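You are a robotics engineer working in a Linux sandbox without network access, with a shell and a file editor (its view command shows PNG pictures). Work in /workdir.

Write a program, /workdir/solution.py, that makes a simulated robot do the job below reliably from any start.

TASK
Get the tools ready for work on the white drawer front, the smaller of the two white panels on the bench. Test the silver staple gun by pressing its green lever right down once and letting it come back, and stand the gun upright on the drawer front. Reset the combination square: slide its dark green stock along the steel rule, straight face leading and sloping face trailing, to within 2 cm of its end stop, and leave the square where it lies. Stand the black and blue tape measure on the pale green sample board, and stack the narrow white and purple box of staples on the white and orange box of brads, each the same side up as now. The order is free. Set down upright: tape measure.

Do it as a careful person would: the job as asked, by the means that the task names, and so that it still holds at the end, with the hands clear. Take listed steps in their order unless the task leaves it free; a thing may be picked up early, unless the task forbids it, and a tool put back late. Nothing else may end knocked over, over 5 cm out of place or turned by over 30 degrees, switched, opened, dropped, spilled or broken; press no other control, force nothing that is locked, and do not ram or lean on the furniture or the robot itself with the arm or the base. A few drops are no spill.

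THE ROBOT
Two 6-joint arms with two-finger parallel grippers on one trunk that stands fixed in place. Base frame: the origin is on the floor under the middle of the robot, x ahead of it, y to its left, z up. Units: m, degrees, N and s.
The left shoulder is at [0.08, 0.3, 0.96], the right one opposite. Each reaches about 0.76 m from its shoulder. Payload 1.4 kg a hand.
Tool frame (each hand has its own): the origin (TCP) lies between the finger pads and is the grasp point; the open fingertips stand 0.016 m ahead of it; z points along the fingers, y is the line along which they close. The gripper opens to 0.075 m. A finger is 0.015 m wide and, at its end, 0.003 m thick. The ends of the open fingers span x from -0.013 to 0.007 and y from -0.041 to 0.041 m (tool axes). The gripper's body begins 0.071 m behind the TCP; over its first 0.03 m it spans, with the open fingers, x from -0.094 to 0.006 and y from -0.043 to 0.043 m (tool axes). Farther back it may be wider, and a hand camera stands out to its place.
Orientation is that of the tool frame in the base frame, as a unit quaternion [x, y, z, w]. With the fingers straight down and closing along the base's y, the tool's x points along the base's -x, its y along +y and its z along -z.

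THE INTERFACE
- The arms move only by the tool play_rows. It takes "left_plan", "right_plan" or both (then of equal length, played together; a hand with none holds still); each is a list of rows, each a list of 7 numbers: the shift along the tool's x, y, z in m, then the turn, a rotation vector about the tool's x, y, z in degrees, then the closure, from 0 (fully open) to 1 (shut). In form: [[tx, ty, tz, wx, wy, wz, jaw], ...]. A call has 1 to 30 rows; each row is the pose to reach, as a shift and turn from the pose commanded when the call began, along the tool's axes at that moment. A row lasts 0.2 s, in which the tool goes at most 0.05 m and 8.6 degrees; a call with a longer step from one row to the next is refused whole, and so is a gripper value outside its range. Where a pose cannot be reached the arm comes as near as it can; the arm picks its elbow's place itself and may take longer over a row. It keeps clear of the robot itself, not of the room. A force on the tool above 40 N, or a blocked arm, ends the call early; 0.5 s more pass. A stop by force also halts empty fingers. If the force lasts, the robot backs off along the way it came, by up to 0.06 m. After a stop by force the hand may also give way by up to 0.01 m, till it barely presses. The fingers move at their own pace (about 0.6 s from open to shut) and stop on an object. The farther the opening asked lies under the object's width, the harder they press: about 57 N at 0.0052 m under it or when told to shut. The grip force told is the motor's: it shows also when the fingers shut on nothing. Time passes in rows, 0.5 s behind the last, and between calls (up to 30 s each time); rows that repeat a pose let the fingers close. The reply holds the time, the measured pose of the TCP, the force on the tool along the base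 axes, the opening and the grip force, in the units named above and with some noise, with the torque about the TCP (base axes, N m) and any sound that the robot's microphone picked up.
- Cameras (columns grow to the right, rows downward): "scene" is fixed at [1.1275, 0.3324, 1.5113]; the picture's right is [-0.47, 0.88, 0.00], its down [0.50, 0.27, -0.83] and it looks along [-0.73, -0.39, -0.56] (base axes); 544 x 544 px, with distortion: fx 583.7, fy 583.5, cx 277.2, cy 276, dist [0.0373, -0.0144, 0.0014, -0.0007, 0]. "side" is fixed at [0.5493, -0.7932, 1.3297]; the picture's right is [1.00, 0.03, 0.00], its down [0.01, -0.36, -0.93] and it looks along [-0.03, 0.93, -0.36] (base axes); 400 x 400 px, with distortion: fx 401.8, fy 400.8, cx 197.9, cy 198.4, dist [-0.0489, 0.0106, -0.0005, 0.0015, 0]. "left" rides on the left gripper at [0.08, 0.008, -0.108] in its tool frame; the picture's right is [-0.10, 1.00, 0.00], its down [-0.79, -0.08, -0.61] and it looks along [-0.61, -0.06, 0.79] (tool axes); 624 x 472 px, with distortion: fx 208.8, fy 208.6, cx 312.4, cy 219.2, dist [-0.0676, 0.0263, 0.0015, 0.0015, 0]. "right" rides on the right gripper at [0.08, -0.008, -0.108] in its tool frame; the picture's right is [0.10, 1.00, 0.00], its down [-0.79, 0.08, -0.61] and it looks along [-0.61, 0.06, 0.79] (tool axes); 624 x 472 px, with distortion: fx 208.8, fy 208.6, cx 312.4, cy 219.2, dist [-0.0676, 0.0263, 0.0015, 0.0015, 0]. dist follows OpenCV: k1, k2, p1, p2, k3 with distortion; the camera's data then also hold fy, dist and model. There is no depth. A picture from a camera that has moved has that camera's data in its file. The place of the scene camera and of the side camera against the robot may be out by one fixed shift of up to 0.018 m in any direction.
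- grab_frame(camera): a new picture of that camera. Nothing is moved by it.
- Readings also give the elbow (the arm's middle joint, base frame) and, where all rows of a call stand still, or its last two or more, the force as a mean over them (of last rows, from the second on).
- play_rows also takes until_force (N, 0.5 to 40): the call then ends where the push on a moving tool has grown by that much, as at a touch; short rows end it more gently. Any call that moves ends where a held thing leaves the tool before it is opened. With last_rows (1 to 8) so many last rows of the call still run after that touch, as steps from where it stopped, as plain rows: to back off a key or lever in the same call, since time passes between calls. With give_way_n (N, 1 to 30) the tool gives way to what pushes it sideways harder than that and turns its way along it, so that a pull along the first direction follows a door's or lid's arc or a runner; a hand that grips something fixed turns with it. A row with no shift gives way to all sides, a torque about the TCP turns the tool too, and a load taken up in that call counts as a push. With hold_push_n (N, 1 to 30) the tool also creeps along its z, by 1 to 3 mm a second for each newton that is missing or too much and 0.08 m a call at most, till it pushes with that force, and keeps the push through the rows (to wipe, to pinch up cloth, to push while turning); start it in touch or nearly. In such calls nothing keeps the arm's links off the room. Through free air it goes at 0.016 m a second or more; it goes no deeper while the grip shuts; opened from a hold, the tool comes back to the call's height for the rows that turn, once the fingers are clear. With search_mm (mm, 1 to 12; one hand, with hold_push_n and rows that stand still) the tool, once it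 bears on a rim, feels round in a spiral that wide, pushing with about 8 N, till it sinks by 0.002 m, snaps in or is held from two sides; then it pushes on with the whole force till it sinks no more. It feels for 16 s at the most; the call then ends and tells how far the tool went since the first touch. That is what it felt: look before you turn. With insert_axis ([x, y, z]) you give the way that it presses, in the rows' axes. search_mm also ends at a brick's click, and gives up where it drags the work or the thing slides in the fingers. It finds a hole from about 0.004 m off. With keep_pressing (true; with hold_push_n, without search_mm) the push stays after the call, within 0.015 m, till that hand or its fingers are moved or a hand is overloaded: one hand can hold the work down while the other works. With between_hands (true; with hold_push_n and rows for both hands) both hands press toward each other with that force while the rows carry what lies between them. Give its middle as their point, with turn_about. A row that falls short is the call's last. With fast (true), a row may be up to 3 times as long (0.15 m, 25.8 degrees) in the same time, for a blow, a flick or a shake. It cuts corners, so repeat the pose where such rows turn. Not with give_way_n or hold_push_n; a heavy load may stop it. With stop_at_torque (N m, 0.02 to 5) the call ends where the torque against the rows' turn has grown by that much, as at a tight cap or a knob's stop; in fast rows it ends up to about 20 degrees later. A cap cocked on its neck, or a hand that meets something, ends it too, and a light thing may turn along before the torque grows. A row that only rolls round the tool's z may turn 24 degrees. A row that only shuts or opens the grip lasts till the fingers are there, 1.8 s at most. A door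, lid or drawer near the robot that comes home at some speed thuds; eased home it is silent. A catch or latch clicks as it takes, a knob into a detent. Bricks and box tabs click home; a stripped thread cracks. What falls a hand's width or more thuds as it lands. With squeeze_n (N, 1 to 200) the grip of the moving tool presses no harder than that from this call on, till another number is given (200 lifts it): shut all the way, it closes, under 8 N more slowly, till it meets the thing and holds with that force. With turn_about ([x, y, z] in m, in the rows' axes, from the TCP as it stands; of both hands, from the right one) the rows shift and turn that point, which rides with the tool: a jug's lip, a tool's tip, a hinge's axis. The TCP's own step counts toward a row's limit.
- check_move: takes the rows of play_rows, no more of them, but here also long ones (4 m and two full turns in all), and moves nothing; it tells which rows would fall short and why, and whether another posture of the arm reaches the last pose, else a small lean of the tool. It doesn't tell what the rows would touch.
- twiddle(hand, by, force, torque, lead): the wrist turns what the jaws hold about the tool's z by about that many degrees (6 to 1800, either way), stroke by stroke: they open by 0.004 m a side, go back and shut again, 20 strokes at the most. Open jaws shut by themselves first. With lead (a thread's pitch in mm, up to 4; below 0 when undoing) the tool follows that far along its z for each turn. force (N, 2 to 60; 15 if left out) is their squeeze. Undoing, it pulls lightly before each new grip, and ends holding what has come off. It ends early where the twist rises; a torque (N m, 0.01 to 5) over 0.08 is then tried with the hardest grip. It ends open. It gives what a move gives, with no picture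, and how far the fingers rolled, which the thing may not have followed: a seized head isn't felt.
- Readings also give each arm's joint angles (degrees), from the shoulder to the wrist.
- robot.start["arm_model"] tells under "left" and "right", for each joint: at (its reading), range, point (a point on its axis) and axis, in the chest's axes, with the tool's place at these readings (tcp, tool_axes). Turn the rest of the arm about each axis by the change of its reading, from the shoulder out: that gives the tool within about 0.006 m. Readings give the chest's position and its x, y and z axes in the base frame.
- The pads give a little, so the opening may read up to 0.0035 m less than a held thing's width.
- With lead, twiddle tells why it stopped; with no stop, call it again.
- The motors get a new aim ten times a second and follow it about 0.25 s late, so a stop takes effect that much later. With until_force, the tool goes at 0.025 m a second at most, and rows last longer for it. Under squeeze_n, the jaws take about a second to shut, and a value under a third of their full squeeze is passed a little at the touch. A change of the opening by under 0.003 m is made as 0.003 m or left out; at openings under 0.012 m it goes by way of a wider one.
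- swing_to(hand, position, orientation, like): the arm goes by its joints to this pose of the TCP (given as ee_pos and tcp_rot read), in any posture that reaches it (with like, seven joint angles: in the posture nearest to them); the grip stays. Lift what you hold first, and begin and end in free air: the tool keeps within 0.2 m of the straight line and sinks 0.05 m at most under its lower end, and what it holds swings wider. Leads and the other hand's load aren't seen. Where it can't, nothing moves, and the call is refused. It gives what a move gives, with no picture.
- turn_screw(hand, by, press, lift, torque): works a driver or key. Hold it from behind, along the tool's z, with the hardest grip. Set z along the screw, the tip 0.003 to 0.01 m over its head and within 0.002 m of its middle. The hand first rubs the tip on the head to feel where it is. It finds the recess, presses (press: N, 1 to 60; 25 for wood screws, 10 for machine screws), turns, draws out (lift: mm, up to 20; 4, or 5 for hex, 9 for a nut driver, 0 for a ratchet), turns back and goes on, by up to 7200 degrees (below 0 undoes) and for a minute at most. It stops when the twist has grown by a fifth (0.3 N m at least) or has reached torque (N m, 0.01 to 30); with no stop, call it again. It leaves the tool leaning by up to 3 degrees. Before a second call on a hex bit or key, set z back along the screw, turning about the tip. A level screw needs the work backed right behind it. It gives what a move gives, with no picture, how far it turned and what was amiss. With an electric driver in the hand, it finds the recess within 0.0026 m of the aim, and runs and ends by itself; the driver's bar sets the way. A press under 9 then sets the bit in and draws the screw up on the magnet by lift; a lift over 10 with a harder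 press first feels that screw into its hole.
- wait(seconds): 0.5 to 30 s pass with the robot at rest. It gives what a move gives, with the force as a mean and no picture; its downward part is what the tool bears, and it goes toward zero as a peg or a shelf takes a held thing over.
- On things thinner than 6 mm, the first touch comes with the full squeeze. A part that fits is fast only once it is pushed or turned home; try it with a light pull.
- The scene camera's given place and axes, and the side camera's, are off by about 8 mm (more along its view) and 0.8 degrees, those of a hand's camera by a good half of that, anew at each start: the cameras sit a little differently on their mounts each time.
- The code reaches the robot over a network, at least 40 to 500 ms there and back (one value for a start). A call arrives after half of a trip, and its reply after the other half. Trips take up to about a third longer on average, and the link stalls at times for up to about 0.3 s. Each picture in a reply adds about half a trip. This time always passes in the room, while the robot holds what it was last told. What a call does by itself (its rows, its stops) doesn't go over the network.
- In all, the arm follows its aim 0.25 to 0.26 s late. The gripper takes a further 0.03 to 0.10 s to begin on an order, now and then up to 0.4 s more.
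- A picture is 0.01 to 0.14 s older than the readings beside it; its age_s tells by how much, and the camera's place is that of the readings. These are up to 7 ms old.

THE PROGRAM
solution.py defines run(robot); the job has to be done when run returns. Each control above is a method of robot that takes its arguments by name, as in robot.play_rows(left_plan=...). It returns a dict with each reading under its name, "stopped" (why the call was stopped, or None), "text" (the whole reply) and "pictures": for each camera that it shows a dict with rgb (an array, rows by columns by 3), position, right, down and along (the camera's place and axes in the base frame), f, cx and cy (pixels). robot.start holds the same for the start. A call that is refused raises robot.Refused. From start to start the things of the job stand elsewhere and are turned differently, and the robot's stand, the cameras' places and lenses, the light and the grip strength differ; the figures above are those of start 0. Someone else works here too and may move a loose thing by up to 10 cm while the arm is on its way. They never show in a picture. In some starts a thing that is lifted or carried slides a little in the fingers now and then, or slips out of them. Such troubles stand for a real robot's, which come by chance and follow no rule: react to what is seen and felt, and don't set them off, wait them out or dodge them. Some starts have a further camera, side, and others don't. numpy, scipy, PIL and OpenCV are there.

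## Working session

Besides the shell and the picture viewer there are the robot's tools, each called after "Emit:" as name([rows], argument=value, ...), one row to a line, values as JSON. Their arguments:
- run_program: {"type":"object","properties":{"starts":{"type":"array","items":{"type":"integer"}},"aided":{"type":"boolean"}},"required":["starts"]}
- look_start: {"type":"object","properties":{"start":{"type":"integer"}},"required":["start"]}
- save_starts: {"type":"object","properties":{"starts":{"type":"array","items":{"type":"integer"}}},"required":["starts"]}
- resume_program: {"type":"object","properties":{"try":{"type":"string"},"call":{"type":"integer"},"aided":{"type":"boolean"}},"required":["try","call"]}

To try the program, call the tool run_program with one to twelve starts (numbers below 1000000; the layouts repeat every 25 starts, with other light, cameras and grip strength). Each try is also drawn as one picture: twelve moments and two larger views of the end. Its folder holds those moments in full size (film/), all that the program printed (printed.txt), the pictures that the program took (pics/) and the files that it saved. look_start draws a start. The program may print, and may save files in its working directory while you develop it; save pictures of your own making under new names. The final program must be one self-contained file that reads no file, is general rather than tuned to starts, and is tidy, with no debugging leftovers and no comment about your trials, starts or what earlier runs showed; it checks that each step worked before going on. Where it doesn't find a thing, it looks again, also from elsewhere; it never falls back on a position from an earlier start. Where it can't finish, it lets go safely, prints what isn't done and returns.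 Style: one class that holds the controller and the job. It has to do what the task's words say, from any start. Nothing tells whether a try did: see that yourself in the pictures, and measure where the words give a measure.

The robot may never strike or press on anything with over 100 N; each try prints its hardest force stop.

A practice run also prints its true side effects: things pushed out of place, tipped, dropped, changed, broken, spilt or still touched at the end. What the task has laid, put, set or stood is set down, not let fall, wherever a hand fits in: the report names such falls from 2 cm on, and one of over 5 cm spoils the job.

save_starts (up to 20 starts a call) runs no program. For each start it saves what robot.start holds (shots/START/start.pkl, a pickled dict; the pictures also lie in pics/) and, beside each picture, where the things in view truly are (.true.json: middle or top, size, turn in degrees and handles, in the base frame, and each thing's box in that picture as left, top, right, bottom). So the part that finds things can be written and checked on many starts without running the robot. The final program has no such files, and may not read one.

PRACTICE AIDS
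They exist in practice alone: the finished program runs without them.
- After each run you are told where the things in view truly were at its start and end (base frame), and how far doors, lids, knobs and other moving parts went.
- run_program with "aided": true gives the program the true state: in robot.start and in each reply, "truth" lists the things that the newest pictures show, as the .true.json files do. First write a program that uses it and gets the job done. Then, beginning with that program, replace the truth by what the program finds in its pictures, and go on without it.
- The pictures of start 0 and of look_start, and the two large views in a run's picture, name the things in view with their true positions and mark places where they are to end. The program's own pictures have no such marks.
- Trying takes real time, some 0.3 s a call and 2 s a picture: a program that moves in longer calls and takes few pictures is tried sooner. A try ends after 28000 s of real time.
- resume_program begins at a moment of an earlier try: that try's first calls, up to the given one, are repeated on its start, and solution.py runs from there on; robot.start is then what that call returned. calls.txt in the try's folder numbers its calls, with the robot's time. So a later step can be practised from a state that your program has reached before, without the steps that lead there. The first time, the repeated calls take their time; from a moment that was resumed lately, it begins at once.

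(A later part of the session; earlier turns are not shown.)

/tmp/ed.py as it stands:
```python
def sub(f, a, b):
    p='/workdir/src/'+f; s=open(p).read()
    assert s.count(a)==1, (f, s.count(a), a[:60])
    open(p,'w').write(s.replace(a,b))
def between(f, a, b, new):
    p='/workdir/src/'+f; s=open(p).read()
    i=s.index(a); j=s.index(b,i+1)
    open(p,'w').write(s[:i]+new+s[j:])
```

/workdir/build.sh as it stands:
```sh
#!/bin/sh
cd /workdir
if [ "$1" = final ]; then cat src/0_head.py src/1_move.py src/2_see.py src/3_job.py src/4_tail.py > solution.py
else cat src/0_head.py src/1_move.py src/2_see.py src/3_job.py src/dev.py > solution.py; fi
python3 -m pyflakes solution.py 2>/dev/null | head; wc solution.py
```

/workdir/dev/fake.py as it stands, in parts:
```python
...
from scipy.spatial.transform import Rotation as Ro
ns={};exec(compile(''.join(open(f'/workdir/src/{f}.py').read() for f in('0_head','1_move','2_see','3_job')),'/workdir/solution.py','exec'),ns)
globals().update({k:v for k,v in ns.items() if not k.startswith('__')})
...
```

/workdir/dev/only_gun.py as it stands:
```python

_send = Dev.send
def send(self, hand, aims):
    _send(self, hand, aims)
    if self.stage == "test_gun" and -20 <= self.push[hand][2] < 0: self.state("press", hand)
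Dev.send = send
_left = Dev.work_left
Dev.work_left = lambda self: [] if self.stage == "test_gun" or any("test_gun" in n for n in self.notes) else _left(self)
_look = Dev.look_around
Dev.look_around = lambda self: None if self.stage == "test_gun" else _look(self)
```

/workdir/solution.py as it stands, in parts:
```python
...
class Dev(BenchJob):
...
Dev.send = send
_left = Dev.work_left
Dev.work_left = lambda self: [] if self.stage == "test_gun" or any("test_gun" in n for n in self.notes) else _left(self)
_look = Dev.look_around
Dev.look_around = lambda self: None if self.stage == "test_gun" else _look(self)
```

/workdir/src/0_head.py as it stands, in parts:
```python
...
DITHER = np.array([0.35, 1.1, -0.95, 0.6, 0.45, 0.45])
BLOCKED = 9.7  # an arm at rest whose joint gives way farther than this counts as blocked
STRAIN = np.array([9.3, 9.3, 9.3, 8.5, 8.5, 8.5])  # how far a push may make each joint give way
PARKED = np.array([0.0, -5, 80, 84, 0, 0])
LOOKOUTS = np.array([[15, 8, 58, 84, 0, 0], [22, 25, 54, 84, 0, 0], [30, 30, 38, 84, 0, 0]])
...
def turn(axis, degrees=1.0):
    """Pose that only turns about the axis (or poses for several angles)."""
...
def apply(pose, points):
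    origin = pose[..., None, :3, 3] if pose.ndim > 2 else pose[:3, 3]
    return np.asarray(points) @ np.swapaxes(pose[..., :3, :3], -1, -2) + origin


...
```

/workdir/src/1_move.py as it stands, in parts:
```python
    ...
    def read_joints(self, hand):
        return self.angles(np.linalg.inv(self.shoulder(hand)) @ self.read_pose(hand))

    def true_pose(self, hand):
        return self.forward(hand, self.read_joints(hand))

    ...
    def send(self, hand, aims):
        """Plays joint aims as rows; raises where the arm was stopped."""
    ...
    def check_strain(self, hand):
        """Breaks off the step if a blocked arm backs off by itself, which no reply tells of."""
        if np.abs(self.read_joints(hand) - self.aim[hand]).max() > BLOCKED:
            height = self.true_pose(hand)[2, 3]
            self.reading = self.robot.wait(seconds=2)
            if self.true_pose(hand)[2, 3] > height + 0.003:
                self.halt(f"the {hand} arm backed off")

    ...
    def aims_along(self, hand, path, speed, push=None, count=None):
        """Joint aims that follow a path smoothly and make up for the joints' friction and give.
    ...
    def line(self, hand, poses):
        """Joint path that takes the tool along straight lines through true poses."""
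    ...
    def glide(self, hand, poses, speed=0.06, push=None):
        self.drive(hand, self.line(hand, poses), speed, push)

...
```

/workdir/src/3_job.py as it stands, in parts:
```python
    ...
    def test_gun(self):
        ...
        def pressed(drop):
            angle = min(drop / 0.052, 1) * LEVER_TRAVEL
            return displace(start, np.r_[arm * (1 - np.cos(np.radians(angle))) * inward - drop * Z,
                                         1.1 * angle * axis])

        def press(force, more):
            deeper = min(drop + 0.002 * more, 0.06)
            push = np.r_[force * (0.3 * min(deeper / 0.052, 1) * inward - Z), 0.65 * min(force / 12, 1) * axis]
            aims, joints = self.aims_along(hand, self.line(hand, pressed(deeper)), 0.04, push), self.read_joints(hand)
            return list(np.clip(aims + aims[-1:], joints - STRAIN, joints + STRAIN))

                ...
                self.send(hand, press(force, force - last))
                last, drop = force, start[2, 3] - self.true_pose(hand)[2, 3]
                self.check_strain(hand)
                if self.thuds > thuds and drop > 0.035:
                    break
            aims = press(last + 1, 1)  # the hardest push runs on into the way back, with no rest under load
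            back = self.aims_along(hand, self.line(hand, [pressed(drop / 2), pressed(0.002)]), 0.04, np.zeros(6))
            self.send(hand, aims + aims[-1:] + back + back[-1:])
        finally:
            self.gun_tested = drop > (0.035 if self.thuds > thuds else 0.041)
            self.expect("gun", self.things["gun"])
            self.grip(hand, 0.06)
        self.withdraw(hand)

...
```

```bash
cd /workdir && for d in runs/039_*; do echo == $d; awk '/ test_gun/{f=1} /stand_gun/{f=0} f' $d/notes.txt | grep "press\|TEXT\|HALT" | tail -5 | sed -e 's/press r //' -e 's/\[0\.[56][0-9]*, -0\.[0-9]*, 0\.9[0-9]*\]//' | cut -c1-170; done; cmp solution.py backup/final_032.py
```

```text
== runs/039_start127
  61.1   z 78.4 F [ -0.   5. -24.] err [-6.   1.4  0.4] defl [-1.8 -7.1 -5.1 -5.   4.1  0.7] Fz 21.5 w 0.0223  -90.0 t1 14.7
  62.3   z 76.2 F [ -0.    5.5 -25. ] err [-6.4  2.1 -0.2] defl [-1.9 -7.7 -4.6 -5.9  4.7  0.9] Fz 24.0 w 0.0223  -90.0 t1 15.6
  63.6   z 74.1 F [ -0.   6. -26.] err [-6.4  2.5 -0.1] defl [-2.1 -8.  -4.8 -6.1  5.3  1. ] Fz 24.3 w 0.0223  -90.0 t1 16.6
  64.8   z 70.2 F [ -0.    6.6 -27. ] err [-6.8  3.1 -1.9] defl [-2.2 -8.1 -5.3 -6.   5.4  1.1] Fz 25.0 w 0.0223  -91.0 t1 17.1
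  66.0   z 66.3 F [ -0.    7.4 -28. ] err [-6.9  3.4 -1.9] defl [-2.5 -8.5 -5.7 -6.   6.   1.1] Fz 26.5 w 0.0223  -91.0 t1 18.0
== runs/039_start139
  54.2   z 73.8 F [ -0.    4.7 -23. ] err [-4.5  1.6 -0.6] defl [-1.8 -6.4 -5.5 -3.7  4.2  0.5] Fz 22.5 w 0.022  -90.0 t2 14.6
  55.4   z 71.4 F [ -0.1   5.3 -24. ] err [-5.1  2.1 -0.4] defl [-2.  -7.4 -4.7 -4.7  4.7  0.7] Fz 23.0 w 0.022  -90.0 t2 15.8
  56.6   z 69.6 F [ -0.1   5.8 -25. ] err [-5.2  2.8  0.2] defl [-2.1 -7.6 -5.4 -4.4  5.   0.8] Fz 23.9 w 0.022  -90.0 t2 16.6
  57.9 TEXT ['heard: thud']
  57.9   z 65.7 F [ -0.1   6.3 -26. ] err [-5.4  3.5 -1.9] defl [-2.2 -7.8 -5.4 -4.8  5.4  0.9] Fz 24.0 w 0.022  -90.0 t2 17.3
== runs/039_start157
  66.1   z 71.0 F [ -0.    5.6 -24. ] err [-3.9  2.5 -0.1] defl [-2.2 -8.  -5.7 -8.6  4.2  0.7] Fz 22.5 w 0.023  -90.0 t0 15.5
  67.6   z 69.0 F [ -0.    6.1 -25. ] err [-4.   3.1  0. ] defl [-2.3 -8.3 -5.9 -8.9  4.6  0.8] Fz 23.6 w 0.023  -90.0 t0 16.3
  69.0   z 64.5 F [ -0.    6.6 -26. ] err [-4.5  3.3 -2.5] defl [-2.4 -8.8 -5.4 -9.8  4.8  1.1] Fz 24.5 w 0.023  -90.0 t0 16.9
  73.6 TEXT ['heard: thud']
  73.6   z 60.0 F [ -0.    7.6 -27. ] err [-4.5  4.4 -2.5] defl [-2.7 -8.9 -6.2 -9.6  5.3  1.1] Fz 26.4 w 0.023  -91.0 t0 18.0
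== runs/039_start29
  60.2   z 83.4 F [ -0.    3.4 -19. ] err [-4.1  0.4 -0.2] defl [-1.5 -6.5 -4.  -7.2  2.9 -0.1] Fz 18.6 w 0.0231  -90.0 t0 12.7
  61.7   z 77.8 F [ -0.    4.5 -21.5] err [-5.3  0.7 -0.6] defl [-1.8 -7.6 -4.4 -8.   3.5  0.1] Fz 20.0 w 0.0231  -90.0 t0 14.4
  63.0   z 73.7 F [ -0.    5.3 -23. ] err [-5.4  1.  -1.1] defl [-2.2 -8.  -4.9 -8.5  4.5  0.1] Fz 22.0 w 0.0231  -90.0 t0 16.1
  64.3 TEXT ['heard: thud']
  64.3   z 71.3 F [ -0.   6. -24.] err [-5.5  1.7 -0.4] defl [-2.4 -8.4 -5.5 -8.5  4.7  0.4] Fz 22.8 w 0.0231  -90.0 t0 17.1
== runs/039_start3
  59.6   z 76.3 F [ -0.1   4.7 -23. ] err [-6.2  0.7 -1.4] defl [-1.9 -7.9 -3.8 -8.3  3.8  0.8] Fz 19.3 w 0.0232  -90.0 t1 14.0
  60.8   z 72.8 F [ -0.1   5.4 -24. ] err [-5.8  1.4 -1.5] defl [-2.1 -8.2 -4.1 -8.6  4.3  1.1] Fz 22.5 w 0.0232  -90.0 t0 15.3
  62.0   z 70.1 F [ -0.1   6.1 -25. ] err [-5.4  1.7 -0.6] defl [-2.3 -8.1 -5.6 -7.9  4.6  1.1] Fz 22.7 w 0.0232  -90.0 t0 16.5
  63.2 TEXT ['heard: thud']
  63.2   z 65.9 F [ -0.1   6.8 -26. ] err [-5.6  2.  -2.2] defl [-2.6 -8.5 -5.7 -8.3  5.3  1.1] Fz 22.7 w 0.0232  -90.0 t0 17.6
== runs/039_start32
  61.5   z 75.7 F [  0.    4.3 -21.5] err [-5.6  3.6 -1.6] defl [-1.7 -7.5 -4.  -8.1  3.7  0.5] Fz 21.2 w 0.023  -90.0 t0 14.0
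  62.9   z 72.1 F [  0.    5.2 -23. ] err [-5.3  3.8 -0.6] defl [-1.9 -7.8 -4.9 -8.3  4.   0.7] Fz 21.7 w 0.0231  -91.0 t0 15.4
  64.2   z 70.3 F [  0.    5.8 -24. ] err [-5.5  4.1  0.2] defl [-2.1 -8.3 -5.1 -8.7  4.3  0.8] Fz 21.8 w 0.0231  -91.0 t0 16.2
  65.4 TEXT ['heard: thud']
  65.4   z 68.2 F [  0.    6.3 -25. ] err [-5.5  4.9 -0.2] defl [-2.3 -8.6 -5.3 -9.2  4.9  0.9] Fz 23.6 w 0.0231  -91.0 t0 17.1
== runs/039_start4
  59.2   z 74.0 F [ -0.    5.1 -23. ] err [-5.2  2.5 -0.2] defl [-2.  -8.  -4.9 -8.4  4.4  0.5] Fz 22.1 w 0.023  -91.0 t0 15.0
  60.6   z 71.8 F [ -0.    5.6 -24. ] err [-5.1  2.9 -0.2] defl [-2.2 -8.4 -5.2 -8.7  4.8  0.7] Fz 22.6 w 0.023  -91.0 t0 15.9
  62.0   z 68.2 F [ -0.    6.2 -25. ] err [-5.3  3.2 -1.6] defl [-2.5 -8.7 -5.5 -9.   5.6  0.7] Fz 23.1 w 0.023  -91.0 t0 16.7
  63.6 TEXT ['heard: thud']
  63.6   z 63.0 F [ -0.   7. -26.] err [-5.5  3.9 -3.1] defl [-2.7 -9.  -5.7 -9.4  6.   0.8] Fz 25.1 w 0.0231  -91.0 t0 18.0
== runs/039_start7
  54.0   z 70.5 F [ -0.    5.2 -23. ] err [-3.9  2.6 -0.7] defl [-2.  -7.8 -5.  -8.6  3.7  0.9] Fz 22.2 w 0.0231  -91.0 t0 15.4
  55.2   z 68.3 F [ -0.    5.8 -24. ] err [-3.8  3.1 -0.2] defl [-2.2 -8.2 -5.2 -9.2  4.1  1. ] Fz 21.5 w 0.0231  -91.0 t0 16.3
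  56.4   z 66.3 F [ -0.    6.4 -25. ] err [-4.1  3.2 -0. ] defl [-2.3 -8.5 -5.7 -9.   4.2  1.1] Fz 24.6 w 0.0231  -91.0 t0 16.9
  57.7 TEXT ['heard: thud']
  57.7   z 61.1 F [ -0.    6.9 -26. ] err [-4.2  3.8 -3.2] defl [-2.5 -8.7 -5.6 -9.5  4.8  1.3] Fz 24.2 w 0.0231  -91.0 t0 17.8
solution.py backup/final_032.py differ: byte 1223, line 29
```

```bash
cd /workdir/dev && python3 - <<'EOF'
from ed import *
sub('0_head.py', "BLOCKED = 9.7  # an arm at rest whose joint gives way farther than this counts as blocked\nSTRAIN = np.array([9.3, 9.3, 9.3, 8.5, 8.5, 8.5])  # how far a push may make each joint give way\n",
"STRAIN = 9.3  # how far a push may make a joint give way; much farther, the arm counts as blocked\n")
sub('1_move.py', ".max() > BLOCKED:", ".max() > STRAIN + 0.3:")
between('3_job.py', "        def press(force, more):\n", "        finally:\n            self.gun_tested", '''        down = 0.35 * np.tan(np.radians(lean)) * axis - Z  # a push partly along the fingers spares the wrist
        last, drop = 4, 0
        try:
            for force in (8, 12, 16, 19, 21.5, *range(23, 30)):
                home = self.thuds > thuds and drop > 0.035
                deeper = min(drop + 0.002 * (force - last), 0.06)
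                push = np.r_[force * (0.3 * min(deeper / 0.052, 1) * inward + down), 0.65 * min(force / 12, 1) * axis]
                aims = self.aims_along(hand, self.line(hand, pressed(deeper)), 0.04, push)
                joints = self.read_joints(hand)
                self.send(hand, np.clip(aims + aims[-1:], joints - STRAIN, joints + STRAIN))
                last, drop = force, start[2, 3] - self.true_pose(hand)[2, 3]
                self.check_strain(hand)
                if home:
                    break
            self.glide(hand, [pressed(drop / 2), pressed(0.002)], 0.04, np.zeros(6))
''')
EOF
python3 - <<'EOF'
import sys; sys.path.insert(0,'/workdir/dev')
import os; os.chdir('/workdir/dev')
from rep import *
g=turn(Z,-90); print('axis',g[:3,1].round(2),'pointing',(g[:3,:3]@apply(turn(X,15),-Z)).round(2))
EOF
cd /workdir && sh build.sh && cat dev/only_gun.py >> solution.py && cd dev && python3 fake.py 3 2>&1 | tail -3
```

```text
axis [1. 0. 0.] pointing [ 0.3  0.  -1. ]
 1446  9377 79927 solution.py
   pin things 18 arms 35 tape [0. 0.]
The tools are ready.
   rows 1079 cpu 1.5
```

Emit:
run_program(starts=[157,3,7,29,32,127,139], aided=true)

```text
start 157: the program ran to its end; ended at 94 s after 44 calls; force stops 0; side effects: none; picture: runs/040_start157/film.png
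truly, at the start (base frame, m): staple gun lever middle [0.58, -0.175, 0.985], turned to -0.0 degrees (shut 0.0, open 18.0); staple gun middle [0.58, -0.15, 0.942], turned -90.0 degrees; drawer front middle [0.748, -0.012, 0.889], turned 91.0 degrees; tape measure middle [0.466, -0.075, 0.913], turned 85.0 degrees; painted sample board middle [0.58, -0.185, 0.886], turned -90.0 degrees; square stock middle [0.609, 0.091, 0.888], slid to 0.08 (shut 0.0, open 0.18); staple box middle [0.512, 0.029, 0.892], turned 105.0 degrees; brad box middle [0.48, -0.21, 0.895], turned -90.0 degrees; combination square middle [0.57, 0.08, 0.881], turned -90.0 degrees; lamp lead connector middle [0.725, -0.345, 0.884], turned -90.0 degrees; lamp lead middle [0.73, -0.405, 0.883]; lamp lead splice middle [0.73, -0.48, 0.883], turned -90.0 degrees; lamp lead middle [0.73, -0.555, 0.883]; impact driver battery middle [0.83, -0.38, 0.905], turned 10.0 degrees
truly, at the end (base frame, m): staple gun lever middle [0.582, -0.171, 0.985], turned to -0.0 degrees (shut 0.0, open 18.0); staple gun middle [0.582, -0.146, 0.942], turned -90.0 degrees; drawer front middle [0.748, -0.012, 0.889], turned 91.0 degrees; tape measure middle [0.466, -0.075, 0.913], turned 85.0 degrees; painted sample board middle [0.581, -0.184, 0.886], turned -90.0 degrees; square stock middle [0.609, 0.091, 0.888], slid to 0.08 (shut 0.0, open 0.18); staple box middle [0.512, 0.029, 0.892], turned 105.0 degrees; brad box middle [0.48, -0.21, 0.895], turned -90.0 degrees; combination square middle [0.57, 0.08, 0.881], turned -90.0 degrees
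truly, parts that move: staple gun lever turns from 0 (shut) to 18 (open) degrees: -0 at the start, -0 to 18 on the way, -0 at the end; square stock slides from 0 (shut) to 180 (open) mm: 80 at the start, 80 to 80 on the way, 80 at the end; impact driver direction switch turns from -24 (shut) to 24 (open) degrees: -24 at the start, -24 to -24 on the way, -24 at the end; impact driver trigger slides from 0 (shut) to 8 (open) mm: -0 at the start, -0 to -0 on the way, -0 at the end; impact driver battery left release key turns from 0 (shut) to 8 (open) degrees: -0 at the start, -0 to -0 on the way, -0 at the end
The tools are ready.

start 3: the program ran to its end; ended at 69 s after 38 calls; force stops 0; side effects: none; picture: runs/040_start3/film.png
truly, at the start (base frame, m): staple gun lever middle [0.58, -0.225, 0.985], turned to -0.0 degrees (shut 0.0, open 18.0); staple gun middle [0.58, -0.2, 0.942], turned -90.0 degrees; drawer front middle [0.75, -0.05, 0.889], turned -90.0 degrees; tape measure middle [0.485, -0.096, 0.913], turned 92.0 degrees; painted sample board middle [0.58, -0.235, 0.886], turned -90.0 degrees; square stock middle [0.609, 0.041, 0.888], slid to 0.08 (shut 0.0, open 0.18); staple box middle [0.497, 0.0, 0.892], turned 14.0 degrees; brad box middle [0.48, -0.26, 0.895], turned -90.0 degrees; combination square middle [0.57, 0.03, 0.881], turned -90.0 degrees; lamp lead connector middle [0.725, -0.395, 0.884], turned -90.0 degrees; lamp lead middle [0.73, -0.455, 0.883]; lamp lead splice middle [0.73, -0.53, 0.883], turned -90.0 degrees; lamp lead middle [0.73, -0.605, 0.883]
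truly, at the end (base frame, m): staple gun lever middle [0.581, -0.222, 0.985], turned to -0.0 degrees (shut 0.0, open 18.0); staple gun middle [0.581, -0.197, 0.942], turned -90.0 degrees; drawer front middle [0.75, -0.05, 0.889], turned -90.0 degrees; tape measure middle [0.485, -0.096, 0.913], turned 92.0 degrees; painted sample board middle [0.58, -0.234, 0.886], turned -90.0 degrees; square stock middle [0.609, 0.041, 0.888], slid to 0.08 (shut 0.0, open 0.18); staple box middle [0.497, 0.0, 0.892], turned 14.0 degrees; brad box middle [0.48, -0.26, 0.895], turned -90.0 degrees; combination square middle [0.57, 0.03, 0.881], turned -90.0 degrees
truly, parts that move: staple gun lever turns from 0 (shut) to 18 (open) degrees: -0 at the start, -0 to 18 on the way, -0 at the end; square stock slides from 0 (shut) to 180 (open) mm: 80 at the start, 80 to 80 on the way, 80 at the end; impact driver direction switch turns from -24 (shut) to 24 (open) degrees: -24 at the start, -24 to -24 on the way, -24 at the end; impact driver trigger slides from 0 (shut) to 8 (open) mm: -0 at the start, -0 to -0 on the way, -0 at the end; impact driver battery left release key turns from 0 (shut) to 8 (open) degrees: -0 at the start, -0 to -0 on the way, -0 at the end
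The tools are ready.

start 7: the program ran to its end; ended at 75 s after 39 calls; force stops 0; side effects: none; picture: runs/040_start7/film.png
truly, at the start (base frame, m): staple gun lever middle [0.58, -0.175, 0.985], turned to -0.0 degrees (shut 0.0, open 18.0); staple gun middle [0.58, -0.15, 0.942], turned -90.0 degrees; drawer front middle [0.748, -0.012, 0.889], turned 91.0 degrees; tape measure middle [0.466, -0.075, 0.913], turned 85.0 degrees; painted sample board middle [0.58, -0.185, 0.886], turned -90.0 degrees; square stock middle [0.609, 0.091, 0.888], slid to 0.08 (shut 0.0, open 0.18); staple box middle [0.512, 0.029, 0.892], turned 105.0 degrees; brad box middle [0.48, -0.21, 0.895], turned -90.0 degrees; combination square middle [0.57, 0.08, 0.881], turned -90.0 degrees; lamp lead connector middle [0.725, -0.345, 0.884], turned -90.0 degrees; lamp lead middle [0.73, -0.405, 0.883]; lamp lead splice middle [0.73, -0.48, 0.883], turned -90.0 degrees; lamp lead middle [0.73, -0.555, 0.883]; cross-head screwdriver middle [0.57, -0.745, 0.895], turned -90.0 degrees; impact driver battery middle [0.83, -0.38, 0.905], turned 10.0 degrees
truly, at the end (base frame, m): staple gun lever middle [0.581, -0.172, 0.985], turned to -0.0 degrees (shut 0.0, open 18.0); staple gun middle [0.581, -0.147, 0.942], turned -91.0 degrees; drawer front middle [0.748, -0.012, 0.889], turned 91.0 degrees; tape measure middle [0.466, -0.075, 0.913], turned 85.0 degrees; painted sample board middle [0.58, -0.184, 0.886], turned -90.0 degrees; square stock middle [0.609, 0.091, 0.888], slid to 0.08 (shut 0.0, open 0.18); staple box middle [0.512, 0.029, 0.892], turned 105.0 degrees; brad box middle [0.48, -0.21, 0.895], turned -90.0 degrees; combination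 square middle [0.57, 0.08, 0.881], turned -90.0 degrees
truly, parts that move: staple gun lever turns from 0 (shut) to 18 (open) degrees: -0 at the start, -0 to 18 on the way, -0 at the end; square stock slides from 0 (shut) to 180 (open) mm: 80 at the start, 80 to 80 on the way, 80 at the end; impact driver direction switch turns from -24 (shut) to 24 (open) degrees: -24 at the start, -24 to -24 on the way, -24 at the end; impact driver trigger slides from 0 (shut) to 8 (open) mm: -0 at the start, -0 to -0 on the way, -0 at the end; impact driver battery left release key turns from 0 (shut) to 8 (open) degrees: -0 at the start, -0 to -0 on the way, -0 at the end
The tools are ready.

start 29: the program ran to its end; ended at 77 s after 40 calls; force stops 0; side effects: none; picture: runs/040_start29/film.png
truly, at the start (base frame, m): staple gun lever middle [0.58, -0.225, 0.985], turned to -0.0 degrees (shut 0.0, open 18.0); staple gun middle [0.58, -0.2, 0.942], turned -90.0 degrees; drawer front middle [0.75, -0.05, 0.889], turned -90.0 degrees; tape measure middle [0.48, -0.14, 0.913], turned -90.0 degrees; painted sample board middle [0.58, -0.235, 0.886], turned -90.0 degrees; square stock middle [0.609, 0.041, 0.888], slid to 0.08 (shut 0.0, open 0.18); staple box middle [0.506, 0.1, 0.892], turned -52.0 degrees; brad box middle [0.48, -0.26, 0.895], turned -90.0 degrees; combination square middle [0.57, 0.03, 0.881], turned -90.0 degrees; lamp lead connector middle [0.725, -0.395, 0.884], turned -90.0 degrees; lamp lead middle [0.73, -0.455, 0.883]; lamp lead splice middle [0.73, -0.53, 0.883], turned -90.0 degrees; lamp lead middle [0.73, -0.605, 0.883]
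truly, at the end (base frame, m): staple gun lever middle [0.581, -0.222, 0.985], turned to -0.0 degrees (shut 0.0, open 18.0); staple gun middle [0.581, -0.197, 0.942], turned -91.0 degrees; drawer front middle [0.75, -0.05, 0.889], turned -90.0 degrees; tape measure middle [0.48, -0.14, 0.913], turned -90.0 degrees; painted sample board middle [0.58, -0.234, 0.886], turned -90.0 degrees; square stock middle [0.609, 0.041, 0.888], slid to 0.08 (shut 0.0, open 0.18); staple box middle [0.506, 0.1, 0.892], turned -52.0 degrees; brad box middle [0.48, -0.26, 0.895], turned -90.0 degrees; combination square middle [0.57, 0.03, 0.881], turned -90.0 degrees
truly, parts that move: staple gun lever turns from 0 (shut) to 18 (open) degrees: -0 at the start, -0 to 18 on the way, -0 at the end; square stock slides from 0 (shut) to 180 (open) mm: 80 at the start, 80 to 80 on the way, 80 at the end; impact driver direction switch turns from -24 (shut) to 24 (open) degrees: -24 at the start, -24 to -24 on the way, -24 at the end; impact driver trigger slides from 0 (shut) to 8 (open) mm: -0 at the start, -0 to -0 on the way, -0 at the end; impact driver battery left release key turns from 0 (shut) to 8 (open) degrees: -0 at the start, -0 to -0 on the way, -0 at the end
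The tools are ready.

start 32: the program ran to its end; ended at 77 s after 41 calls; force stops 0; side effects: none; picture: runs/040_start32/film.png
truly, at the start (base frame, m): staple gun lever middle [0.58, -0.175, 0.985], turned to -0.0 degrees (shut 0.0, open 18.0); staple gun middle [0.58, -0.15, 0.942], turned -90.0 degrees; drawer front middle [0.748, -0.012, 0.889], turned 91.0 degrees; tape measure middle [0.466, -0.075, 0.913], turned 85.0 degrees; painted sample board middle [0.58, -0.185, 0.886], turned -90.0 degrees; square stock middle [0.609, 0.091, 0.888], slid to 0.08 (shut 0.0, open 0.18); staple box middle [0.512, 0.029, 0.892], turned 105.0 degrees; brad box middle [0.48, -0.21, 0.895], turned -90.0 degrees; combination square middle [0.57, 0.08, 0.881], turned -90.0 degrees; lamp lead connector middle [0.725, -0.345, 0.884], turned -90.0 degrees; lamp lead middle [0.73, -0.405, 0.883]; lamp lead splice middle [0.73, -0.48, 0.883], turned -90.0 degrees; lamp lead middle [0.73, -0.555, 0.883]; cross-head screwdriver middle [0.57, -0.745, 0.895], turned -90.0 degrees; impact driver battery middle [0.83, -0.38, 0.905], turned 10.0 degrees
truly, at the end (base frame, m): staple gun lever middle [0.581, -0.17, 0.985], turned to -0.0 degrees (shut 0.0, open 18.0); staple gun middle [0.581, -0.145, 0.942], turned -90.0 degrees; drawer front middle [0.748, -0.012, 0.889], turned 91.0 degrees; tape measure middle [0.466, -0.075, 0.913], turned 85.0 degrees; painted sample board middle [0.58, -0.183, 0.886], turned -90.0 degrees; square stock middle [0.609, 0.091, 0.888], slid to 0.08 (shut 0.0, open 0.18); staple box middle [0.512, 0.029, 0.892], turned 105.0 degrees; brad box middle [0.48, -0.21, 0.895], turned -90.0 degrees; combination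 square middle [0.57, 0.08, 0.881], turned -90.0 degrees
truly, parts that move: staple gun lever turns from 0 (shut) to 18 (open) degrees: -0 at the start, -0 to 18 on the way, -0 at the end; square stock slides from 0 (shut) to 180 (open) mm: 80 at the start, 80 to 80 on the way, 80 at the end; impact driver direction switch turns from -24 (shut) to 24 (open) degrees: -24 at the start, -24 to -24 on the way, -24 at the end; impact driver trigger slides from 0 (shut) to 8 (open) mm: -0 at the start, -0 to -0 on the way, -0 at the end; impact driver battery left release key turns from 0 (shut) to 8 (open) degrees: -0 at the start, -0 to -0 on the way, -0 at the end
The tools are ready.

start 127: the program ran to its end; ended at 69 s after 38 calls; force stops 0; side effects: none; picture: runs/040_start127/film.png
truly, at the start (base frame, m): staple gun lever middle [0.53, -0.175, 0.985], turned to -0.0 degrees (shut 0.0, open 18.0); staple gun middle [0.53, -0.15, 0.942], turned -90.0 degrees; drawer front middle [0.7, 0.0, 0.889], turned -90.0 degrees; tape measure middle [0.43, -0.09, 0.913], turned -90.0 degrees; painted sample board middle [0.53, -0.185, 0.886], turned -90.0 degrees; square stock middle [0.559, 0.091, 0.888], slid to 0.08 (shut 0.0, open 0.18); staple box middle [0.448, 0.014, 0.892], turned 119.0 degrees; brad box middle [0.43, -0.21, 0.895], turned -90.0 degrees; combination square middle [0.52, 0.08, 0.881], turned -90.0 degrees; lamp lead connector middle [0.675, -0.345, 0.884], turned -90.0 degrees; lamp lead middle [0.68, -0.405, 0.883]
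truly, at the end (base frame, m): staple gun lever middle [0.53, -0.172, 0.985], turned to -0.0 degrees (shut 0.0, open 18.0); staple gun middle [0.531, -0.147, 0.942], turned -91.0 degrees; drawer front middle [0.7, 0.0, 0.889], turned -90.0 degrees; tape measure middle [0.43, -0.09, 0.913], turned -90.0 degrees; painted sample board middle [0.53, -0.184, 0.886], turned -90.0 degrees; square stock middle [0.559, 0.091, 0.888], slid to 0.08 (shut 0.0, open 0.18); staple box middle [0.448, 0.014, 0.892], turned 119.0 degrees; brad box middle [0.43, -0.21, 0.895], turned -90.0 degrees; combination square middle [0.52, 0.08, 0.881], turned -90.0 degrees; lamp lead connector middle [0.675, -0.345, 0.884], turned -90.0 degrees; lamp lead middle [0.68, -0.405, 0.883]
truly, parts that move: staple gun lever turns from 0 (shut) to 18 (open) degrees: -0 at the start, -0 to 18 on the way, -0 at the end; square stock slides from 0 (shut) to 180 (open) mm: 80 at the start, 80 to 80 on the way, 80 at the end; impact driver direction switch turns from -24 (shut) to 24 (open) degrees: -24 at the start, -24 to -24 on the way, -24 at the end; impact driver trigger slides from 0 (shut) to 8 (open) mm: -0 at the start, -0 to -0 on the way, -0 at the end; impact driver battery left release key turns from 0 (shut) to 8 (open) degrees: -0 at the start, -0 to -0 on the way, -0 at the end
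The tools are ready.

start 139: the program ran to its end; ended at 79 s after 43 calls; force stops 0; side effects: none; picture: runs/040_start139/film.png
truly, at the start (base frame, m): staple gun lever middle [0.53, -0.175, 0.985], turned to -0.0 degrees (shut 0.0, open 18.0); staple gun middle [0.53, -0.15, 0.942], turned -90.0 degrees; drawer front middle [0.717, -0.008, 0.889], turned -83.0 degrees; tape measure middle [0.423, -0.11, 0.913], turned 85.0 degrees; painted sample board middle [0.53, -0.185, 0.886], turned -90.0 degrees; square stock middle [0.559, 0.091, 0.888], slid to 0.08 (shut 0.0, open 0.18); staple box middle [0.442, 0.096, 0.892], turned -68.0 degrees; brad box middle [0.43, -0.21, 0.895], turned -90.0 degrees; combination square middle [0.52, 0.08, 0.881], turned -90.0 degrees; lamp lead connector middle [0.675, -0.345, 0.884], turned -90.0 degrees; lamp lead middle [0.68, -0.405, 0.883]; lamp lead splice middle [0.68, -0.48, 0.883], turned -90.0 degrees
truly, at the end (base frame, m): staple gun lever middle [0.53, -0.171, 0.985], turned to -0.0 degrees (shut 0.0, open 18.0); staple gun middle [0.53, -0.146, 0.942], turned -90.0 degrees; drawer front middle [0.717, -0.008, 0.889], turned -83.0 degrees; tape measure middle [0.423, -0.11, 0.913], turned 85.0 degrees; painted sample board middle [0.53, -0.184, 0.886], turned -90.0 degrees; square stock middle [0.559, 0.091, 0.888], slid to 0.08 (shut 0.0, open 0.18); staple box middle [0.442, 0.096, 0.892], turned -68.0 degrees; brad box middle [0.43, -0.21, 0.895], turned -90.0 degrees; combination square middle [0.52, 0.08, 0.881], turned -90.0 degrees; lamp lead connector middle [0.675, -0.345, 0.884], turned -90.0 degrees; impact driver direction switch middle [0.744, -0.386, 1.122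], turned to -24.0 degrees (shut -24.0, open 24.0); lamp lead middle [0.68, -0.405, 0.883]
truly, parts that move: staple gun lever turns from 0 (shut) to 18 (open) degrees: -0 at the start, -0 to 18 on the way, -0 at the end; square stock slides from 0 (shut) to 180 (open) mm: 80 at the start, 80 to 80 on the way, 80 at the end; impact driver direction switch turns from -24 (shut) to 24 (open) degrees: -24 at the start, -24 to -24 on the way, -24 at the end; impact driver trigger slides from 0 (shut) to 8 (open) mm: -0 at the start, -0 to -0 on the way, -0 at the end; impact driver battery left release key turns from 0 (shut) to 8 (open) degrees: -0 at the start, -0 to -0 on the way, -0 at the end
The tools are ready.
```

```bash
cd /workdir && for d in runs/040_*; do echo == $d; awk '/ test_gun/{f=1} /stand_gun/{f=0} f' $d/notes.txt | grep "press\|TEXT\|HALT\|grip\|move" | tail -8 | sed -e 's/press r //' | cut -c1-190; done
```

```text
== runs/040_start127
  51.3   z 78.8 F [  1.4   4.3 -21.5] err [-3.9 -0.2  0.2] defl [-1.6 -6.9 -3.9 -3.4  3.   0.2] Fz 20.3 w 0.0226 [0.53, -0.149, 0.942] -90.0 t0 14.0
  52.5   z 75.4 F [  1.5   5.  -23. ] err [-4.3  0.5 -0.4] defl [-1.8 -7.1 -4.5 -3.2  3.7  0.3] Fz 21.7 w 0.0226 [0.53, -0.149, 0.942] -91.0 t0 15.4
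  53.7   z 72.5 F [  1.6   5.5 -24. ] err [-4.5  0.7 -0.9] defl [-2.1 -7.7 -4.1 -4.   4.6  0.3] Fz 23.8 w 0.0226 [0.53, -0.148, 0.942] -91.0 t0 16.7
  54.9 TEXT ['heard: thud']
  54.9   z 69.9 F [  1.7   6.1 -25. ] err [-4.4  1.6 -0.6] defl [-2.2 -7.7 -5.1 -3.4  4.8  0.4] Fz 25.7 w 0.0223 [0.53, -0.148, 0.942] -91.0 t0 17.7
  56.1   z 65.2 F [  1.7   6.8 -26. ] err [-4.9  1.5 -2.8] defl [-2.4 -8.1 -5.  -3.7  5.2  0.5] Fz 25.1 w 0.0223 [0.53, -0.147, 0.942] -91.0 t0 18.0
  59.9   move r z 112.9 F [0. 0. 0.] err [-1.5  2.1  1.9] defl [-0.4 -0.7  0.2  0.2  1.6 -0.1] Fz 0.2 w 0.0223 [0.53, -0.147, 0.942] -91.0 t1 -0.0
  61.5   grip r z 111.0 F [0. 0. 0.] err [-0.5  0.5 -0. ] defl [-0.2 -0.6  0.4 -0.1  0.5 -0.1] Fz -0.8 w 0.0603 [0.531, -0.147, 0.942] -91.0 t0 -0.0
== runs/040_start139
  60.8   z 76.4 F [  1.5   5.2 -25. ] err [-4.4  2.3 -0.4] defl [-1.8 -7.4 -4.4 -3.3  5.2  0.3] Fz 23.3 w 0.022 [0.529, -0.148, 0.942] -90.0 t1 15.0
  62.0   z 74.5 F [  1.6   5.8 -26. ] err [-4.5  2.8  0. ] defl [-1.9 -7.7 -4.8 -3.2  5.3  0.5] Fz 23.8 w 0.0224 [0.529, -0.148, 0.942] -90.0 t1 15.8
  63.2   z 72.9 F [  1.6   6.3 -27. ] err [-4.7  3.3  0.4] defl [-2.  -8.1 -4.9 -3.4  5.8  0.5] Fz 25.4 w 0.0224 [0.529, -0.147, 0.942] -90.0 t1 16.6
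  64.4 TEXT ['heard: thud']
  64.4   z 69.0 F [  1.7   6.8 -28. ] err [-4.9  3.9 -1.9] defl [-2.1 -8.2 -5.1 -3.5  6.1  0.7] Fz 26.6 w 0.0224 [0.529, -0.147, 0.942] -90.0 t1 17.2
  65.7   z 65.1 F [  1.8   7.7 -29. ] err [-4.9  4.  -1.9] defl [-2.3 -8.6 -5.6 -3.3  6.2  0.8] Fz 27.2 w 0.0224 [0.529, -0.146, 0.942] -91.0 t1 18.0
  69.9   move r z 112.9 F [0. 0. 0.] err [-3.   5.   1.9] defl [ 0.  -0.2  0.1  0.9  1.7  0.4] Fz 0.2 w 0.022 [0.528, -0.146, 0.942] -90.0 t2 -0.0
  71.5   grip r z 111.6 F [0. 0. 0.] err [-1.8  0.9  0.6] defl [ 0.   0.  -0.2  0.9  0.3  0.5] Fz -1.9 w 0.06 [0.53, -0.146, 0.942] -90.0 t0 -0.0
== runs/040_start157
  73.5   z 72.1 F [  2.7   5.8 -25. ] err [-2.8  4.   0.2] defl [-1.9 -8.2 -5.5 -6.   5.   0.2] Fz 22.3 w 0.023 [0.581, -0.148, 0.942] -90.0 t0 15.3
  75.0   z 69.2 F [  2.8   6.3 -26. ] err [-3.1  4.4 -0.9] defl [-2.1 -8.8 -5.1 -6.9  5.5  0.3] Fz 24.8 w 0.023 [0.581, -0.148, 0.942] -90.0 t0 16.2
  76.4   z 64.7 F [  2.9   7.  -27. ] err [-3.2  4.7 -2.5] defl [-2.3 -8.8 -5.6 -6.8  5.7  0.3] Fz 25.4 w 0.023 [0.581, -0.148, 0.942] -90.0 t0 16.8
  78.1 TEXT ['heard: thud']
  78.1   z 61.2 F [  3.   8. -28.] err [-3.1  5.1 -1.4] defl [-2.5 -9.1 -6.5 -6.6  5.9  0.3] Fz 26.7 w 0.023 [0.581, -0.147, 0.942] -90.0 t0 18.0
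  79.6   z 60.7 F [  3.1   8.7 -29. ] err [-2.8  5.4  1.5] defl [-2.7 -9.4 -7.1 -6.5  6.2  0.3] Fz 26.9 w 0.023 [0.581, -0.147, 0.942] -90.0 t0 18.0
  84.0   move r z 110.7 F [0. 0. 0.] err [1.8 5.3 0.6] defl [-0.2 -0.4  0.3 -0.8  2.2  0.1] Fz -1.1 w 0.023 [0.582, -0.146, 0.942] -90.0 t0 -0.0
  85.9   grip r z 108.9 F [0. 0. 0.] err [ 1.8  0.1 -1.3] defl [-0.2 -0.2 -0.  -0.4  0.4 -0.1] Fz 1.3 w 0.0601 [0.582, -0.146, 0.942] -90.0 t0 -0.0
== runs/040_start29
  58.9   z 76.1 F [  2.4   4.4 -21.5] err [-2.8  1.5  0.7] defl [-1.7 -7.3 -4.6 -4.9  3.7 -0.2] Fz 20.7 w 0.0231 [0.58, -0.199, 0.942] -90.0 t1 13.7
  60.2   z 72.2 F [  2.6   5.  -23. ] err [-3.1  1.8 -0.8] defl [-2.  -7.9 -4.4 -5.6  4.6  0.2] Fz 22.0 w 0.0231 [0.58, -0.199, 0.942] -90.0 t0 15.0
  61.5   z 69.5 F [  2.7   5.6 -24. ] err [-2.9  2.6 -0.7] defl [-2.1 -8.2 -5.  -5.6  5.   0.1] Fz 21.5 w 0.0231 [0.58, -0.198, 0.942] -91.0 t0 16.2
  62.8 TEXT ['heard: thud']
  62.8   z 66.9 F [  2.8   6.2 -25. ] err [-2.9  3.3 -0.6] defl [-2.3 -8.8 -5.1 -5.9  5.5  0.4] Fz 24.7 w 0.0231 [0.58, -0.198, 0.942] -91.0 t0 17.3
  64.0   z 60.8 F [  2.9   6.9 -26. ] err [-3.   3.3 -4.1] defl [-2.5 -8.5 -6.  -5.6  5.7  0.3] Fz 23.8 w 0.0231 [0.581, -0.198, 0.942] -91.0 t0 18.0
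  68.0   move r z 110.0 F [0. 0. 0.] err [2.  2.8 1.2] defl [-0.3 -0.4  0.  -0.5  1.7  0.2] Fz -0.3 w 0.0231 [0.581, -0.197, 0.942] -91.0 t0 -0.0
  70.1   grip r z 110.9 F [0. 0. 0.] err [1.7 3.4 2.1] defl [-0.3 -0.2 -0.6 -0.   1.8  0.3] Fz -1.8 w 0.0602 [0.581, -0.197, 0.942] -91.0 t0 -0.0
== runs/040_start3
  51.4   z 75.7 F [  2.2   4.4 -21.5] err [-2.5  1.1  0.2] defl [-1.7 -7.4 -4.2 -5.   3.6  0.4] Fz 19.9 w 0.0232 [0.58, -0.199, 0.942] -90.0 t0 14.1
  52.7   z 71.6 F [  2.4   5.1 -23. ] err [-3.6  1.5 -1.1] defl [-1.9 -8.  -4.2 -5.3  4.   0.5] Fz 21.7 w 0.0232 [0.58, -0.199, 0.942] -90.0 t0 15.0
  53.9   z 68.7 F [  2.5   5.7 -24. ] err [-3.5  2.  -0.9] defl [-2.2 -8.4 -4.5 -5.5  4.8  0.5] Fz 21.2 w 0.0232 [0.58, -0.199, 0.942] -90.0 t0 16.3
  55.1 TEXT ['heard: thud']
  55.1   z 66.1 F [  2.6   6.4 -25. ] err [-3.7  2.3 -0.6] defl [-2.4 -8.9 -4.6 -5.7  5.4  0.4] Fz 23.2 w 0.0232 [0.58, -0.198, 0.942] -90.0 t0 17.4
  56.3   z 62.5 F [  2.7   7.  -26. ] err [-3.8  2.8 -1.5] defl [-2.6 -9.1 -4.9 -5.9  5.6  0.4] Fz 25.6 w 0.0232 [0.581, -0.198, 0.942] -90.0 t0 18.0
  60.2   move r z 110.2 F [0. 0. 0.] err [1.2 2.5 1.7] defl [-0.2 -0.3 -0.3 -0.1  1.4 -0.1] Fz 5.2 w 0.0232 [0.581, -0.197, 0.942] -90.0 t0 -0.0
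  62.0   grip r z 107.9 F [0. 0. 0.] err [ 0.7  0.4 -0.6] defl [-0.2 -0.2 -0.2  0.   0.5 -0.2] Fz 1.3 w 0.06 [0.581, -0.197, 0.942] -90.0 t0 -0.0
== runs/040_start32
  56.5   z 70.3 F [  2.6   5.6 -24. ] err [-3.   2.4 -0.7] defl [-2.  -8.3 -4.4 -6.5  4.6  0.2] Fz 23.4 w 0.0231 [0.58, -0.148, 0.942] -90.0 t0 15.6
  57.8   z 67.9 F [  2.7   6.2 -25. ] err [-2.7  2.9 -0.4] defl [-2.2 -8.5 -5.  -6.5  4.8  0.2] Fz 23.2 w 0.0231 [0.581, -0.148, 0.942] -90.0 t0 16.4
  59.1   z 64.9 F [  2.8   6.8 -26. ] err [-2.9  3.1 -1. ] defl [-2.3 -8.8 -5.2 -6.7  4.9  0.5] Fz 24.6 w 0.0231 [0.581, -0.148, 0.942] -90.0 t0 17.0
  60.4 TEXT ['heard: thud']
  60.4   z 59.7 F [  2.9   7.6 -27. ] err [-3.   3.4 -3.3] defl [-2.5 -9.2 -5.1 -7.3  5.3  0.6] Fz 23.7 w 0.0231 [0.581, -0.147, 0.942] -90.0 t0 18.0
  61.6   z 59.1 F [  3.    8.4 -28. ] err [-2.7  3.8  1.4] defl [-2.7 -9.8 -5.3 -7.6  5.3  0.7] Fz 26.7 w 0.0231 [0.581, -0.147, 0.942] -90.0 t0 18.0
  68.3   move r z 110.0 F [0. 0. 0.] err [2.6 3.8 0.4] defl [-0.2 -0.1 -0.2 -0.6  1.8  0.3] Fz 0.4 w 0.0231 [0.582, -0.145, 0.942] -90.0 t0 -0.0
  70.0   grip r z 108.9 F [0. 0. 0.] err [ 1.7  0.7 -0.6] defl [-0.2 -0.3  0.1 -0.4  0.7  0.3] Fz -3.1 w 0.0601 [0.581, -0.145, 0.942] -90.0 t0 -0.0
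== runs/040_start7
  56.5   z 72.5 F [  2.4   5.  -23. ] err [-3.2  1.7 -1. ] defl [-1.9 -7.7 -4.8 -5.8  3.8 -0.1] Fz 20.6 w 0.0231 [0.58, -0.149, 0.942] -90.0 t0 14.7
  57.7   z 70.1 F [  2.5   5.7 -24. ] err [-3.3  2.1 -0.4] defl [-2.  -8.2 -4.8 -6.3  4.1  0. ] Fz 23.1 w 0.0231 [0.58, -0.148, 0.942] -90.0 t0 15.9
  59.0   z 67.4 F [  2.6   6.2 -25. ] err [-3.3  2.4 -0.7] defl [-2.2 -8.4 -5.2 -6.4  4.5  0.2] Fz 22.8 w 0.0231 [0.58, -0.148, 0.942] -90.0 t0 16.7
  60.2 TEXT ['heard: thud']
  60.2   z 63.9 F [  2.7   6.9 -26. ] err [-3.5  2.8 -1.5] defl [-2.4 -8.7 -5.4 -6.6  4.7  0.2] Fz 24.0 w 0.0231 [0.581, -0.148, 0.942] -91.0 t0 17.4
  61.6   z 59.8 F [  2.8   7.7 -27. ] err [-3.5  3.  -2.1] defl [-2.6 -9.4 -5.3 -7.3  4.8  0.3] Fz 24.8 w 0.0231 [0.581, -0.147, 0.942] -91.0 t0 18.0
  65.7   move r z 109.7 F [0. 0. 0.] err [1.1 2.4 0.6] defl [-0.2 -0.5  0.4 -0.6  1.3  0.4] Fz -0.6 w 0.0231 [0.581, -0.147, 0.942] -91.0 t0 -0.0
  67.5   grip r z 109.4 F [0. 0. 0.] err [0.6 0.6 0.3] defl [-0.2 -0.6  0.5 -0.4  0.5  0.4] Fz -2.8 w 0.0602 [0.581, -0.147, 0.942] -91.0 t0 -0.0
```

```bash
cd /workdir && sh build.sh && python3 - <<'EOF'
s=open('/workdir/solution.py').read()
for a,b in (("joints - STRAIN, joints + STRAIN))","joints - 12, joints + 12))"),("*range(23, 30)):","*range(23, 34)):"),("                if home:\n                    break\n","")):
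    assert s.count(a)==1,a
    s=s.replace(a,b)
s+='''
_left = Dev.work_left
Dev.work_left = lambda self: _left(self)[:1] if any("gun" in w[0] for w in _left(self)) else []
'''
open('/workdir/solution.py','w').write(s)
EOF
```

```text
 1446  9377 79927 solution.py
```

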